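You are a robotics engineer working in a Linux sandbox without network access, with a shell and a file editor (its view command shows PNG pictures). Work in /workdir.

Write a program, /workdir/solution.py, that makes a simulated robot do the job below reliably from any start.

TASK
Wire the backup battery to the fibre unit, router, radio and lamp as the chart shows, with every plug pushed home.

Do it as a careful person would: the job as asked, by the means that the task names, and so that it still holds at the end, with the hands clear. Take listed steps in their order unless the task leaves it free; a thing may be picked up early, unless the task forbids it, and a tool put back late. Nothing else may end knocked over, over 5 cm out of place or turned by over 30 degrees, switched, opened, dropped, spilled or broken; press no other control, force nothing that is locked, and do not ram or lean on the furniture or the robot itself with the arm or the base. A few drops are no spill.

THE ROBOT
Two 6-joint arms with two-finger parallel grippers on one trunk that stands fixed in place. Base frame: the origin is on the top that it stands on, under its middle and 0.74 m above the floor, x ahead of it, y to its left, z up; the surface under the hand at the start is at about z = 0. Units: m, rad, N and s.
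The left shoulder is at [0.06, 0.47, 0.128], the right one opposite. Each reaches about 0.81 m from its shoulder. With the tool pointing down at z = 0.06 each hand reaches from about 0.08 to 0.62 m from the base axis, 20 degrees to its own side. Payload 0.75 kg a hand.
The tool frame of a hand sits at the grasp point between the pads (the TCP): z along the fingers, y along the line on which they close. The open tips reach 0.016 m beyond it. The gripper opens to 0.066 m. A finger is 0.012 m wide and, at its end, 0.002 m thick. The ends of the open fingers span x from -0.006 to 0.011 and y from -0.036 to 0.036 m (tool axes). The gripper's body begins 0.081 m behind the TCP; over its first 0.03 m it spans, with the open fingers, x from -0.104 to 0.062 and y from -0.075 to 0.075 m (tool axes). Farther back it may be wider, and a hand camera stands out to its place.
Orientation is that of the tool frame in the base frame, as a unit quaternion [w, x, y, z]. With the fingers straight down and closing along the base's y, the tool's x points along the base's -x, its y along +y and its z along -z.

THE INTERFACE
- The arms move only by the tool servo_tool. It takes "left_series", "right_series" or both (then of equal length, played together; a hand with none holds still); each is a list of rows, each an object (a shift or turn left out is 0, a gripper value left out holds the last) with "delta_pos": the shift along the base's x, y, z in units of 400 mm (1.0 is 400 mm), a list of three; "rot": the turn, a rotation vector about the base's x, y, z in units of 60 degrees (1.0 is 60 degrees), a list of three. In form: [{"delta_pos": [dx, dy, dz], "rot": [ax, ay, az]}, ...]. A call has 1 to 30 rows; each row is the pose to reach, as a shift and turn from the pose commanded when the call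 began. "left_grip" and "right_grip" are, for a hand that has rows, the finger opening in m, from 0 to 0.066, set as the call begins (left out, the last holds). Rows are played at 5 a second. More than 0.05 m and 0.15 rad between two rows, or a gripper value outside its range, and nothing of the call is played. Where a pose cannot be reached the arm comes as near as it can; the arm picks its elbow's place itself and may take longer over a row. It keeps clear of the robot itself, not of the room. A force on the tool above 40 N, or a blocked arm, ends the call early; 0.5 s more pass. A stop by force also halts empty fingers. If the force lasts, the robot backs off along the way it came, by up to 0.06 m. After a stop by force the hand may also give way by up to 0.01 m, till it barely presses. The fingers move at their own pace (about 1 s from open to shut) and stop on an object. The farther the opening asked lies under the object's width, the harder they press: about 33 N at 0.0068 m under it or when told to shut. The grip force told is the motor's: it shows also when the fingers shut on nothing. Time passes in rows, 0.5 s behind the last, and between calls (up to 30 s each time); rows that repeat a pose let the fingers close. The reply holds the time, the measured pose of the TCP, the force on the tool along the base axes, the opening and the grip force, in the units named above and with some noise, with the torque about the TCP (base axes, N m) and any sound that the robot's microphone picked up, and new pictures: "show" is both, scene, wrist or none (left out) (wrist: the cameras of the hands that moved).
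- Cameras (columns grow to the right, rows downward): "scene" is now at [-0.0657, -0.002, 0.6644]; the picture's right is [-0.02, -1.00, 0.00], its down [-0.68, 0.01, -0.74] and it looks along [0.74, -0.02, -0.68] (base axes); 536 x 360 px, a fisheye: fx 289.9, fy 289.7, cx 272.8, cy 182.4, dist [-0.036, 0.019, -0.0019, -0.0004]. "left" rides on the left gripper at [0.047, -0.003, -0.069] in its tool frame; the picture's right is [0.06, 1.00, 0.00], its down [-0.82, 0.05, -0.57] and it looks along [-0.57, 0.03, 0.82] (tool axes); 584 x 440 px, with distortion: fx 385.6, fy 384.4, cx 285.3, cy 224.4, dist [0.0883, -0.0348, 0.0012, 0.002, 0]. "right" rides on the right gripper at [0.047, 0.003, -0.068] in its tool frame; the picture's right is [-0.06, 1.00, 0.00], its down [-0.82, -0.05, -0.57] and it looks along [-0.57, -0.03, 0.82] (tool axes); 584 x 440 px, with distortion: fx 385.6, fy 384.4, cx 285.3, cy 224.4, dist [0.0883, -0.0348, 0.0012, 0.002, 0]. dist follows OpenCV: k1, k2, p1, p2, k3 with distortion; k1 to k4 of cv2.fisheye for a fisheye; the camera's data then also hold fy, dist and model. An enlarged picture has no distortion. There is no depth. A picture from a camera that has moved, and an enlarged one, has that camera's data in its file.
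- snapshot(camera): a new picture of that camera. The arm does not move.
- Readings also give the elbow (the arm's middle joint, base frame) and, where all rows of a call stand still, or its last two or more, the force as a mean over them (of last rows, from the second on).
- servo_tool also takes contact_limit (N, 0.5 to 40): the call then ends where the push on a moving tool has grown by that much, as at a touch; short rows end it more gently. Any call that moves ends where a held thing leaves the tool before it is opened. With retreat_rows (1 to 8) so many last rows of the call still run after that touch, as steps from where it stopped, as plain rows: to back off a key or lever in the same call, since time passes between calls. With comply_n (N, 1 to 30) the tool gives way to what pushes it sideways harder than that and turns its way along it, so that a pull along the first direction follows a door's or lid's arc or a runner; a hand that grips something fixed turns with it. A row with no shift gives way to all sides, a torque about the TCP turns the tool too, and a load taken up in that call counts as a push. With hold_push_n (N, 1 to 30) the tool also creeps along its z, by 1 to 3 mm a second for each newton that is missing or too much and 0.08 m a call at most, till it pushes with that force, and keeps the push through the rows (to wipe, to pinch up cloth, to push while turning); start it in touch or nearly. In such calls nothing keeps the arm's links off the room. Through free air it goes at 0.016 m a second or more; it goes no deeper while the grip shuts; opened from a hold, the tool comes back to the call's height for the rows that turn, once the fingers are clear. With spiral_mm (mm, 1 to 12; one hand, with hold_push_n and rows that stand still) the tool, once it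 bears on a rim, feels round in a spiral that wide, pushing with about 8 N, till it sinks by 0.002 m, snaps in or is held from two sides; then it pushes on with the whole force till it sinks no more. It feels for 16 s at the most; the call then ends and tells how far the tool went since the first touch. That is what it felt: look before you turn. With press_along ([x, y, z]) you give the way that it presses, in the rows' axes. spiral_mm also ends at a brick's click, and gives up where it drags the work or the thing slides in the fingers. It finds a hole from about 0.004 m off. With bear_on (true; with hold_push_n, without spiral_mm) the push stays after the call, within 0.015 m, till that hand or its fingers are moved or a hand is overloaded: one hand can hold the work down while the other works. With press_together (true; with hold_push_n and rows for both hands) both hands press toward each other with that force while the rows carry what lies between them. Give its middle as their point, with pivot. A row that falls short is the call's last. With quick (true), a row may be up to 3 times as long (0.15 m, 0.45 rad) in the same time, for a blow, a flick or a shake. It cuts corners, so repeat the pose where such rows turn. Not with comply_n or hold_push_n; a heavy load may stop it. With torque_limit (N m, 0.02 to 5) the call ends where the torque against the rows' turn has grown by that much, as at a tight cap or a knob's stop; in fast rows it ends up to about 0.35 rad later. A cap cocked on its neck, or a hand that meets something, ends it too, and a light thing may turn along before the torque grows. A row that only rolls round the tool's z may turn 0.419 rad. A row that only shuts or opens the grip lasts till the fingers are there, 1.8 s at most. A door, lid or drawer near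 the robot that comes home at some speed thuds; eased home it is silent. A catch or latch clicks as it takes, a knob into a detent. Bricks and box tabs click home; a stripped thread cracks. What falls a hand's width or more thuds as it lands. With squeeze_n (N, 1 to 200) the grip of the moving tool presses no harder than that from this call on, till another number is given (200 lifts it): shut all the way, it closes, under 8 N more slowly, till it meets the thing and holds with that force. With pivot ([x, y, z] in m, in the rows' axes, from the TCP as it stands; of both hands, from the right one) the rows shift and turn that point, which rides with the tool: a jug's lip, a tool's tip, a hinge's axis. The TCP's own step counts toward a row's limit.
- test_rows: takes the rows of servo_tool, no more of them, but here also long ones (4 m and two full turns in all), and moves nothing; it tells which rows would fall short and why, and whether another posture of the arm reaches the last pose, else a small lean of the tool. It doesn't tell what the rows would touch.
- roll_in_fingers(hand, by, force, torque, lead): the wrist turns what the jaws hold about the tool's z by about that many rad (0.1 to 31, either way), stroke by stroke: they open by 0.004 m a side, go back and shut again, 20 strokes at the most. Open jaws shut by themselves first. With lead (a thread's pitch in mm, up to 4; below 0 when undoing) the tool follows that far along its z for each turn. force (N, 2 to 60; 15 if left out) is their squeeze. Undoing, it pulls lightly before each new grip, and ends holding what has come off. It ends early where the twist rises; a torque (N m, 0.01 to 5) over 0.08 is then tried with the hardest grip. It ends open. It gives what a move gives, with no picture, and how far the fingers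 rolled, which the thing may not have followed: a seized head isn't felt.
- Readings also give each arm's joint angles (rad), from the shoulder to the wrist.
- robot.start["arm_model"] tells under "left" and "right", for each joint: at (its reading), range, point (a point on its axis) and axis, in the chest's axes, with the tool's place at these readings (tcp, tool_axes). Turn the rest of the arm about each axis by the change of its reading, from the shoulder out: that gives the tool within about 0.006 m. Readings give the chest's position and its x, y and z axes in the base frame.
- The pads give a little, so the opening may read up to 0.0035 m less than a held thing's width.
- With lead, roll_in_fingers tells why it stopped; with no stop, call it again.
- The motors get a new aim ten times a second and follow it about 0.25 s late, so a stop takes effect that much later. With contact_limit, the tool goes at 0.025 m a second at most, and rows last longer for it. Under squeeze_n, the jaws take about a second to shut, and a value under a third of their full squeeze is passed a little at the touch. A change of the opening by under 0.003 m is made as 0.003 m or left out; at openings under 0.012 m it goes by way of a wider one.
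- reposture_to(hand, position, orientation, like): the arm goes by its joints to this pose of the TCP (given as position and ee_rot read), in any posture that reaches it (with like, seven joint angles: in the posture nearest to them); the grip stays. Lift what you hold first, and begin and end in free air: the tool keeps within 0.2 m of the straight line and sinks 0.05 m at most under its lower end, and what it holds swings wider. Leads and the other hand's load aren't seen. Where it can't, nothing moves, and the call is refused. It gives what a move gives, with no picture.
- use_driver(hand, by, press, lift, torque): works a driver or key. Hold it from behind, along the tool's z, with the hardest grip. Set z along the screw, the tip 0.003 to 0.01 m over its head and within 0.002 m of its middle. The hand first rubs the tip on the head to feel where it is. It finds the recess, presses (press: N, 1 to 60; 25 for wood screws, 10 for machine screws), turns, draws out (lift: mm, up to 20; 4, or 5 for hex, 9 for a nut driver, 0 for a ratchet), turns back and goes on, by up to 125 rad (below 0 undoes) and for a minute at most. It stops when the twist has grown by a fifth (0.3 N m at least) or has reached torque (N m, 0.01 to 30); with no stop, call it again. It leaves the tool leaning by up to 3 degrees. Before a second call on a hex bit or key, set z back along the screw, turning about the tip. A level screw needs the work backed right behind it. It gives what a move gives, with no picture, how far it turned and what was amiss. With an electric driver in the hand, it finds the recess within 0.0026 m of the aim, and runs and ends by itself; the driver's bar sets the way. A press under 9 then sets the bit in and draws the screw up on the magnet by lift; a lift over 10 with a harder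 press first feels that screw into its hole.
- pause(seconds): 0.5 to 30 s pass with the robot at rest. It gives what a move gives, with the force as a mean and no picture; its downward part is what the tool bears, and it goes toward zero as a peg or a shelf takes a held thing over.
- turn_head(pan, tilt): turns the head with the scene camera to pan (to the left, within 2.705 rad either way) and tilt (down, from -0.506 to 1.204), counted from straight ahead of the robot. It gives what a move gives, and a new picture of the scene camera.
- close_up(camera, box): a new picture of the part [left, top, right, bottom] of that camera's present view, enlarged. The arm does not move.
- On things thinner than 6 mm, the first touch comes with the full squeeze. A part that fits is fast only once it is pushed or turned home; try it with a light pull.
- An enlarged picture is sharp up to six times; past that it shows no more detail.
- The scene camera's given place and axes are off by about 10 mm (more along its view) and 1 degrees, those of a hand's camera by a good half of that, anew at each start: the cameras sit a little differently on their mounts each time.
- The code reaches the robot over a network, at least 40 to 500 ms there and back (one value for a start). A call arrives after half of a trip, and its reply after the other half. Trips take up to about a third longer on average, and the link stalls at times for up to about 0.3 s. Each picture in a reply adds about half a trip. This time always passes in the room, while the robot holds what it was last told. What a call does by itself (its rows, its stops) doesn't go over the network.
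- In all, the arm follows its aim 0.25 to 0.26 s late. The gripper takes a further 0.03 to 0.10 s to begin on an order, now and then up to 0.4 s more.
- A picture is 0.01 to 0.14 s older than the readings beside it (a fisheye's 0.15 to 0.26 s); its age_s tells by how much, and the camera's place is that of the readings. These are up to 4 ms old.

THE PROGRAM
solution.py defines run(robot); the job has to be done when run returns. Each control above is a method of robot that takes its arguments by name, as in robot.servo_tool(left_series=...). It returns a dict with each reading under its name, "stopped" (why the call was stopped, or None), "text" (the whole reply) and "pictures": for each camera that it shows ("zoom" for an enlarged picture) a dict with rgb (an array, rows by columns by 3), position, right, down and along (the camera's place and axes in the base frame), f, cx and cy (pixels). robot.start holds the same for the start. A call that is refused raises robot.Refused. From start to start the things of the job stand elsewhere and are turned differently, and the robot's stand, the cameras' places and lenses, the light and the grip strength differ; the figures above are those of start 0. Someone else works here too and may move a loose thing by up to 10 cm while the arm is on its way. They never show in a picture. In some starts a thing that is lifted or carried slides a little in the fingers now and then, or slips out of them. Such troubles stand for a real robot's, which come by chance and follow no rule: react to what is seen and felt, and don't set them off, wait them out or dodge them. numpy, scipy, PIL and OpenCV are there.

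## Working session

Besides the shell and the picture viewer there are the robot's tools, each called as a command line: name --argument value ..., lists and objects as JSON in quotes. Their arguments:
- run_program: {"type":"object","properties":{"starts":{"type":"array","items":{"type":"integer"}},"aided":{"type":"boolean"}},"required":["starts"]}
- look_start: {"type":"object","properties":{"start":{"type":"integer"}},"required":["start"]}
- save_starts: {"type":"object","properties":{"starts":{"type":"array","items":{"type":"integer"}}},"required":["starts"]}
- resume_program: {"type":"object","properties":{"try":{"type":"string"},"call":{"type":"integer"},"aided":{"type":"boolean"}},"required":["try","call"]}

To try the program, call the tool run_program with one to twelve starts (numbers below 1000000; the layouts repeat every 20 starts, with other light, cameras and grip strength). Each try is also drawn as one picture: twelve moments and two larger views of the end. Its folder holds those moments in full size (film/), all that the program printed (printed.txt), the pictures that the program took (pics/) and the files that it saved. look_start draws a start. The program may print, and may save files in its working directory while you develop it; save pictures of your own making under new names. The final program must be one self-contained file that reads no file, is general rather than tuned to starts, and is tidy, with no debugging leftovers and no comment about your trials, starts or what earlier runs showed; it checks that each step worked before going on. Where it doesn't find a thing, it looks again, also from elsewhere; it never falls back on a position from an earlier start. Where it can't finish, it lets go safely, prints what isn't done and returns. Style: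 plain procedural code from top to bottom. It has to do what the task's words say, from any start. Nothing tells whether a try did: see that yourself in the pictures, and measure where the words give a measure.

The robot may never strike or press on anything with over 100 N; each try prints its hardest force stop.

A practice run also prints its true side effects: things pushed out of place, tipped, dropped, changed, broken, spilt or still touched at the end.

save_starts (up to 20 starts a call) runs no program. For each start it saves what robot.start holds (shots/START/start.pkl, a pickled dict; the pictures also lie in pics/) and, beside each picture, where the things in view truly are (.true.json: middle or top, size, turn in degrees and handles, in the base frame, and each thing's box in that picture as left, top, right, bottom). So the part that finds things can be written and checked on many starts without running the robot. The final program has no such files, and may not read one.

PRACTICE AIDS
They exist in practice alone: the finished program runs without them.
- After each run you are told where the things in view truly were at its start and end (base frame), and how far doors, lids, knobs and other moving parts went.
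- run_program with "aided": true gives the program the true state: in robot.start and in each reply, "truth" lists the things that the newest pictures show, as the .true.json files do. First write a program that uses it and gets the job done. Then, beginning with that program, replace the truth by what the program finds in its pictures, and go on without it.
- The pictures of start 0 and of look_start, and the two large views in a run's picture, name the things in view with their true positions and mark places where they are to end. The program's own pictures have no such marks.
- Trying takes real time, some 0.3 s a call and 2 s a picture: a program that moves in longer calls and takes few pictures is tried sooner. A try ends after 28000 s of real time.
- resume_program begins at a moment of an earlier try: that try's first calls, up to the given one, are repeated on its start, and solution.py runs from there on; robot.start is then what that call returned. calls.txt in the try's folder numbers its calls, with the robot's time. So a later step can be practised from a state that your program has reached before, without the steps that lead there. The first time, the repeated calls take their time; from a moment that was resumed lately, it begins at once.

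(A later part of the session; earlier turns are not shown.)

run_program --starts '[160,161,162,163,164,165,166,167,168,169]' --aided true

```text
start 160: the program ran to its end; ended at 1111 s after 792 calls; force stops 0; side effects: none; picture: runs/067_start160/film.png
truly, at the start (base frame, m): yellow lead middle [0.447, -0.094, 0.003]; yellow round plug middle [0.478, 0.148, 0.006], turned 7.0 degrees; yellow round plug middle [0.386, -0.333, 0.006], turned 170.0 degrees; blue lead middle [0.4, -0.004, 0.004]; blue round plug middle [0.407, 0.242, 0.006], turned 3.0 degrees; blue round plug middle [0.424, -0.248, 0.006], turned -162.0 degrees; white lead middle [0.516, -0.017, 0.003]; white flat plug middle [0.485, -0.26, 0.005], turned 173.0 degrees; white small flat plug middle [0.548, 0.226, 0.005], turned -7.0 degrees; orange lead middle [0.457, 0.096, 0.003]; orange flat plug middle [0.377, -0.128, 0.005], turned 148.0 degrees; orange round plug middle [0.499, 0.335, 0.006], turned -14.0 degrees
truly, at the end (base frame, m): yellow lead middle [0.434, -0.229, 0.022]; yellow round plug middle [0.329, -0.37, 0.042], turned 98.0 degrees; blue lead middle [0.451, -0.123, 0.018]; white lead middle [0.451, 0.077, 0.02]; white flat plug middle [0.33, 0.004, 0.042], turned 88.0 degrees; white small flat plug middle [0.331, 0.18, 0.042], turned 91.0 degrees; orange lead middle [0.429, 0.165, 0.018]; orange flat plug middle [0.33, 0.055, 0.042], turned 89.0 degrees; orange round plug middle [0.329, 0.325, 0.042], turned 90.0 degrees
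All eight plugs are home.

start 161: the program ran to its end; ended at 1226 s after 751 calls; force stops 1, the hardest at 40 N; side effects: none; picture: runs/067_start161/film.png
truly, at the start (base frame, m): yellow lead middle [0.362, 0.115, 0.003]; yellow round plug middle [0.373, 0.361, 0.006], turned -2.0 degrees; yellow round plug middle [0.352, -0.13, 0.006], turned 178.0 degrees; blue lead middle [0.425, 0.135, 0.003]; blue round plug middle [0.458, 0.378, 0.006], turned -8.0 degrees; blue round plug middle [0.391, -0.109, 0.006], turned 172.0 degrees; white lead middle [0.482, 0.179, 0.003]; white flat plug middle [0.423, -0.055, 0.005], turned 164.0 degrees; white small flat plug middle [0.516, 0.419, 0.005], turned -9.0 degrees; orange lead middle [0.442, -0.065, 0.004]; orange flat plug middle [0.477, -0.303, 0.005], turned -179.0 degrees; orange round plug middle [0.367, 0.168, 0.006], turned 20.0 degrees
truly, at the end (base frame, m): yellow lead middle [0.433, -0.165, 0.018]; yellow round plug middle [0.33, -0.045, 0.042], turned 89.0 degrees; blue lead middle [0.448, -0.062, 0.018]; blue round plug middle [0.329, 0.005, 0.042], turned 90.0 degrees; white lead middle [0.451, 0.127, 0.019]; white flat plug middle [0.33, 0.055, 0.042], turned 90.0 degrees; orange lead middle [0.44, 0.228, 0.02]; orange round plug middle [0.329, 0.375, 0.042], turned 90.0 degrees
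Setback: the white plug is no longer where it was
All eight plugs are home.

start 162: the program ran to its end; ended at 1467 s after 860 calls; force stops 2, the hardest at 40 N; side effects: none; picture: runs/067_start162/film.png
truly, at the start (base frame, m): yellow lead middle [0.389, -0.006, 0.003]; yellow round plug middle [0.445, 0.232, 0.006], turned -14.0 degrees; yellow round plug middle [0.351, -0.249, 0.006], turned 171.0 degrees; blue lead middle [0.4, 0.02, 0.004]; blue round plug middle [0.356, 0.257, 0.006], turned 7.0 degrees; blue round plug middle [0.385, -0.208, 0.006], turned 152.0 degrees; white lead middle [0.56, -0.055, 0.003]; white flat plug middle [0.547, -0.301, 0.005], turned 177.0 degrees; white small flat plug middle [0.573, 0.189, 0.005], turned -3.0 degrees; orange lead middle [0.471, -0.139, 0.003]; orange flat plug middle [0.496, -0.379, 0.005], turned 180.0 degrees; orange round plug middle [0.478, 0.097, 0.006], turned -14.0 degrees
truly, at the end (base frame, m): yellow lead middle [0.437, -0.269, 0.019]; yellow round plug middle [0.329, -0.145, 0.042], turned 89.0 degrees; yellow round plug middle [0.329, -0.42, 0.042], turned 90.0 degrees; blue lead middle [0.447, -0.172, 0.014]; blue round plug middle [0.329, -0.095, 0.041], turned 91.0 degrees; white lead middle [0.451, 0.026, 0.02]; white flat plug middle [0.331, -0.047, 0.043], turned 85.0 degrees; white small flat plug middle [0.331, 0.131, 0.042], turned 92.0 degrees; orange lead middle [0.431, 0.116, 0.019]; orange flat plug middle [0.33, 0.005, 0.042], turned 89.0 degrees; orange round plug middle [0.329, 0.275, 0.042], turned 90.0 degrees
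Setback: the white plug cannot be taken this way
All eight plugs are home.

start 163: the program ran to its end; ended at 1340 s after 764 calls; force stops 1, the hardest at 40 N; side effects: none; picture: runs/067_start163/film.png
truly, at the start (base frame, m): yellow lead middle [0.427, -0.039, 0.003]; yellow round plug middle [0.381, 0.202, 0.006], turned 11.0 degrees; yellow round plug middle [0.477, -0.28, 0.007], turned -169.0 degrees; blue lead middle [0.526, 0.119, 0.003]; blue round plug middle [0.542, 0.364, 0.006], turned -5.0 degrees; blue round plug middle [0.504, -0.124, 0.006], turned 172.0 degrees; white lead middle [0.49, -0.087, 0.002]; white flat plug middle [0.428, -0.321, 0.005], turned 163.0 degrees; white small flat plug middle [0.576, 0.135, 0.005], turned -22.0 degrees; orange lead middle [0.448, 0.103, 0.003]; orange flat plug middle [0.468, -0.141, 0.005], turned -175.0 degrees; orange round plug middle [0.427, 0.348, 0.006], turned 5.0 degrees
truly, at the end (base frame, m): yellow lead middle [0.429, -0.165, 0.017]; blue lead middle [0.454, -0.082, 0.02]; white lead middle [0.45, 0.122, 0.019]; white small flat plug middle [0.331, 0.231, 0.042], turned 91.0 degrees; orange lead middle [0.432, 0.216, 0.019]; orange round plug middle [0.329, 0.375, 0.042], turned 90.0 degrees
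Setback: the blue plug cannot be taken this way
All eight plugs are home.

start 164: the program ran to its end; ended at 2695 s after 1341 calls; force stops 1, the hardest at 40 N; side effects: bk blue lead a on the floor; bk blue lead b on the floor; picture: runs/067_start164/film.png
truly, at the start (base frame, m): yellow lead middle [0.344, 0.04, 0.004]; yellow round plug middle [0.351, 0.283, 0.006], turned -8.0 degrees; yellow round plug middle [0.315, -0.199, 0.006], turned 165.0 degrees; blue lead middle [0.494, 0.003, 0.003]; blue round plug middle [0.578, 0.229, 0.006], turned -31.0 degrees; blue round plug middle [0.458, -0.24, 0.006], turned 174.0 degrees; white lead middle [0.538, 0.033, 0.003]; white flat plug middle [0.523, -0.201, 0.005], turned 165.0 degrees; white small flat plug middle [0.531, 0.268, 0.005], turned -13.0 degrees; orange lead middle [0.336, 0.113, 0.003]; orange flat plug middle [0.378, -0.128, 0.006], turned -160.0 degrees; orange round plug middle [0.324, 0.356, 0.006], turned -4.0 degrees
truly, at the end (base frame, m): yellow lead middle [0.387, -0.218, 0.019]; yellow round plug middle [0.279, -0.095, 0.042], turned 89.0 degrees; yellow round plug middle [0.279, -0.37, 0.042], turned 90.0 degrees; white lead middle [0.4, 0.073, 0.02]; white flat plug middle [0.282, 0.007, 0.043], turned 95.0 degrees; orange lead middle [0.377, 0.166, 0.017]; orange flat plug middle [0.28, 0.055, 0.042], turned 89.0 degrees; orange round plug middle [0.279, 0.325, 0.042], turned 90.0 degrees
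Setback: the blue plug is no longer where it was
Setback: no loose blue plug is in sight
Setback: no loose blue plug is in sight
Setback: no loose blue plug is in sight
Setback: no loose blue plug is in sight
Setback: no loose blue plug is in sight
Setback: no loose blue plug is in sight
Setback: no loose blue plug is in sight
Setback: no loose blue plug is in sight
Setback: no loose blue plug is in sight
Not done: the leads to the router, the fibre unit, the radio, the lamp

start 165: the program ran to its end; ended at 1505 s after 771 calls; force stops 1, the hardest at 40 N; side effects: none; picture: runs/067_start165/film.png
truly, at the start (base frame, m): yellow lead middle [0.406, -0.082, 0.003]; yellow round plug middle [0.427, 0.163, 0.006], turned -6.0 degrees; yellow round plug middle [0.379, -0.325, 0.006], turned 175.0 degrees; blue lead middle [0.394, -0.098, 0.003]; blue round plug middle [0.341, 0.13, 0.006], turned -3.0 degrees; blue round plug middle [0.441, -0.325, 0.006], turned 173.0 degrees; white lead middle [0.485, 0.011, 0.003]; white flat plug middle [0.498, -0.234, 0.005], turned -177.0 degrees; white small flat plug middle [0.471, 0.254, 0.005], turned 3.0 degrees; orange lead middle [0.36, 0.006, 0.003]; orange flat plug middle [0.332, -0.239, 0.005], turned 176.0 degrees; orange round plug middle [0.361, 0.252, 0.006], turned 10.0 degrees
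truly, at the end (base frame, m): yellow lead middle [0.442, -0.283, 0.019]; yellow round plug middle [0.329, -0.145, 0.042], turned 90.0 degrees; yellow round plug middle [0.329, -0.42, 0.042], turned 90.0 degrees; blue lead middle [0.448, -0.206, 0.019]; blue round plug middle [0.329, -0.095, 0.042], turned 90.0 degrees; blue round plug middle [0.329, -0.275, 0.042], turned 89.0 degrees; white lead middle [0.449, 0.023, 0.018]; white flat plug middle [0.33, -0.046, 0.042], turned 88.0 degrees; white small flat plug middle [0.331, 0.131, 0.042], turned 93.0 degrees; orange lead middle [0.438, 0.125, 0.019]; orange flat plug middle [0.33, 0.006, 0.042], turned -87.0 degrees; orange round plug middle [0.329, 0.275, 0.042], turned -90.0 degrees
Setback: the white plug cannot be taken this way
Setback: the fingers missed the collar of the orange plug
All eight plugs are home.

start 166: the program ran to its end; ended at 1434 s after 814 calls; force stops 0; side effects: none; picture: runs/067_start166/film.png
truly, at the start (base frame, m): yellow lead middle [0.392, -0.022, 0.003]; yellow round plug middle [0.417, 0.222, 0.007], turned -1.0 degrees; yellow round plug middle [0.364, -0.267, 0.006], turned 174.0 degrees; blue lead middle [0.468, -0.048, 0.003]; blue round plug middle [0.494, 0.196, 0.006], turned -6.0 degrees; blue round plug middle [0.442, -0.293, 0.006], turned 174.0 degrees; white lead middle [0.55, 0.086, 0.003]; white flat plug middle [0.565, -0.159, 0.005], turned -176.0 degrees; white small flat plug middle [0.536, 0.33, 0.005], turned 4.0 degrees; orange lead middle [0.414, 0.138, 0.003]; orange flat plug middle [0.444, -0.105, 0.005], turned -173.0 degrees; orange round plug middle [0.384, 0.382, 0.006], turned 7.0 degrees
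truly, at the end (base frame, m): yellow lead middle [0.435, -0.168, 0.017]; yellow round plug middle [0.33, -0.045, 0.042], turned 89.0 degrees; blue lead middle [0.454, -0.087, 0.019]; blue round plug middle [0.329, 0.005, 0.042], turned 90.0 degrees; blue round plug middle [0.33, -0.175, 0.042], turned 91.0 degrees; white lead middle [0.451, 0.129, 0.018]; white flat plug middle [0.33, 0.055, 0.042], turned 89.0 degrees; orange lead middle [0.425, 0.238, 0.022]; orange flat plug middle [0.33, 0.105, 0.043], turned 91.0 degrees; orange round plug middle [0.329, 0.375, 0.042], turned -88.0 degrees
Setback: the yellow plug is no longer where it was
Setback: the orange plug sits badly in the fingers
All eight plugs are home.

start 167: the program ran to its end; ended at 1114 s after 710 calls; force stops 2, the hardest at 40 N; side effects: none; picture: runs/067_start167/film.png
truly, at the start (base frame, m): yellow lead middle [0.418, -0.036, 0.003]; yellow round plug middle [0.376, 0.206, 0.006], turned 13.0 degrees; yellow round plug middle [0.455, -0.279, 0.006], turned -171.0 degrees; blue lead middle [0.478, 0.002, 0.003]; blue round plug middle [0.387, 0.231, 0.006], turned 31.0 degrees; blue round plug middle [0.54, -0.235, 0.006], turned -166.0 degrees; white lead middle [0.562, 0.078, 0.003]; white flat plug middle [0.559, -0.167, 0.005], turned 179.0 degrees; white small flat plug middle [0.566, 0.322, 0.005], turned -1.0 degrees; orange lead middle [0.452, 0.184, 0.003]; orange flat plug middle [0.496, -0.058, 0.006], turned -169.0 degrees; orange round plug middle [0.405, 0.425, 0.006], turned 11.0 degrees
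truly, at the end (base frame, m): yellow lead middle [0.432, -0.159, 0.017]; yellow round plug middle [0.329, -0.045, 0.042], turned 90.0 degrees; blue lead middle [0.449, -0.086, 0.016]; blue round plug middle [0.329, 0.005, 0.042], turned 91.0 degrees; white lead middle [0.451, 0.126, 0.019]; white small flat plug middle [0.331, 0.231, 0.042], turned 92.0 degrees; orange lead middle [0.43, 0.215, 0.018]; orange round plug middle [0.329, 0.375, 0.042], turned 90.0 degrees
All eight plugs are home.

start 168: the program ran to its end; ended at 1200 s after 703 calls; force stops 0; side effects: none; picture: runs/067_start168/film.png
truly, at the start (base frame, m): yellow lead middle [0.359, -0.054, 0.003]; yellow round plug middle [0.369, 0.192, 0.006], turned -2.0 degrees; yellow round plug middle [0.35, -0.3, 0.006], turned 178.0 degrees; blue lead middle [0.409, -0.092, 0.003]; blue round plug middle [0.426, 0.153, 0.006], turned -4.0 degrees; blue round plug middle [0.392, -0.337, 0.006], turned 176.0 degrees; white lead middle [0.488, -0.021, 0.003]; white flat plug middle [0.534, -0.261, 0.005], turned -168.0 degrees; white small flat plug middle [0.435, 0.216, 0.005], turned 8.0 degrees; orange lead middle [0.497, 0.161, 0.003]; orange flat plug middle [0.422, -0.06, 0.005], turned 155.0 degrees
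truly, at the end (base frame, m): yellow lead middle [0.433, -0.166, 0.017]; blue lead middle [0.452, -0.074, 0.018]; white lead middle [0.447, 0.15, 0.019]; orange lead middle [0.441, 0.229, 0.021]; orange round plug middle [0.329, 0.375, 0.042], turned 90.0 degrees
Setback: the yellow plug cannot be taken this way
All eight plugs are home.

start 169: the program ran to its end; ended at 1087 s after 696 calls; force stops 1, the hardest at 40 N; side effects: none; picture: runs/067_start169/film.png
truly, at the start (base frame, m): yellow lead middle [0.358, -0.08, 0.003]; yellow round plug middle [0.368, 0.166, 0.006], turned -2.0 degrees; yellow round plug middle [0.348, -0.325, 0.006], turned 178.0 degrees; blue lead middle [0.393, 0.135, 0.003]; blue round plug middle [0.433, 0.377, 0.006], turned -9.0 degrees; blue round plug middle [0.35, -0.107, 0.006], turned 168.0 degrees; white lead middle [0.463, 0.078, 0.003]; white flat plug middle [0.574, -0.139, 0.005], turned -151.0 degrees; white small flat plug middle [0.393, 0.305, 0.006], turned 13.0 degrees; orange lead middle [0.464, -0.026, 0.003]; orange flat plug middle [0.493, -0.27, 0.005], turned -174.0 degrees; orange round plug middle [0.43, 0.217, 0.006], turned 12.0 degrees
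truly, at the end (base frame, m): yellow lead middle [0.434, -0.167, 0.016]; blue lead middle [0.444, -0.052, 0.02]; white lead middle [0.446, 0.116, 0.019]; orange lead middle [0.441, 0.232, 0.02]; orange round plug middle [0.329, 0.375, 0.042], turned 90.0 degrees
All eight plugs are home.
```

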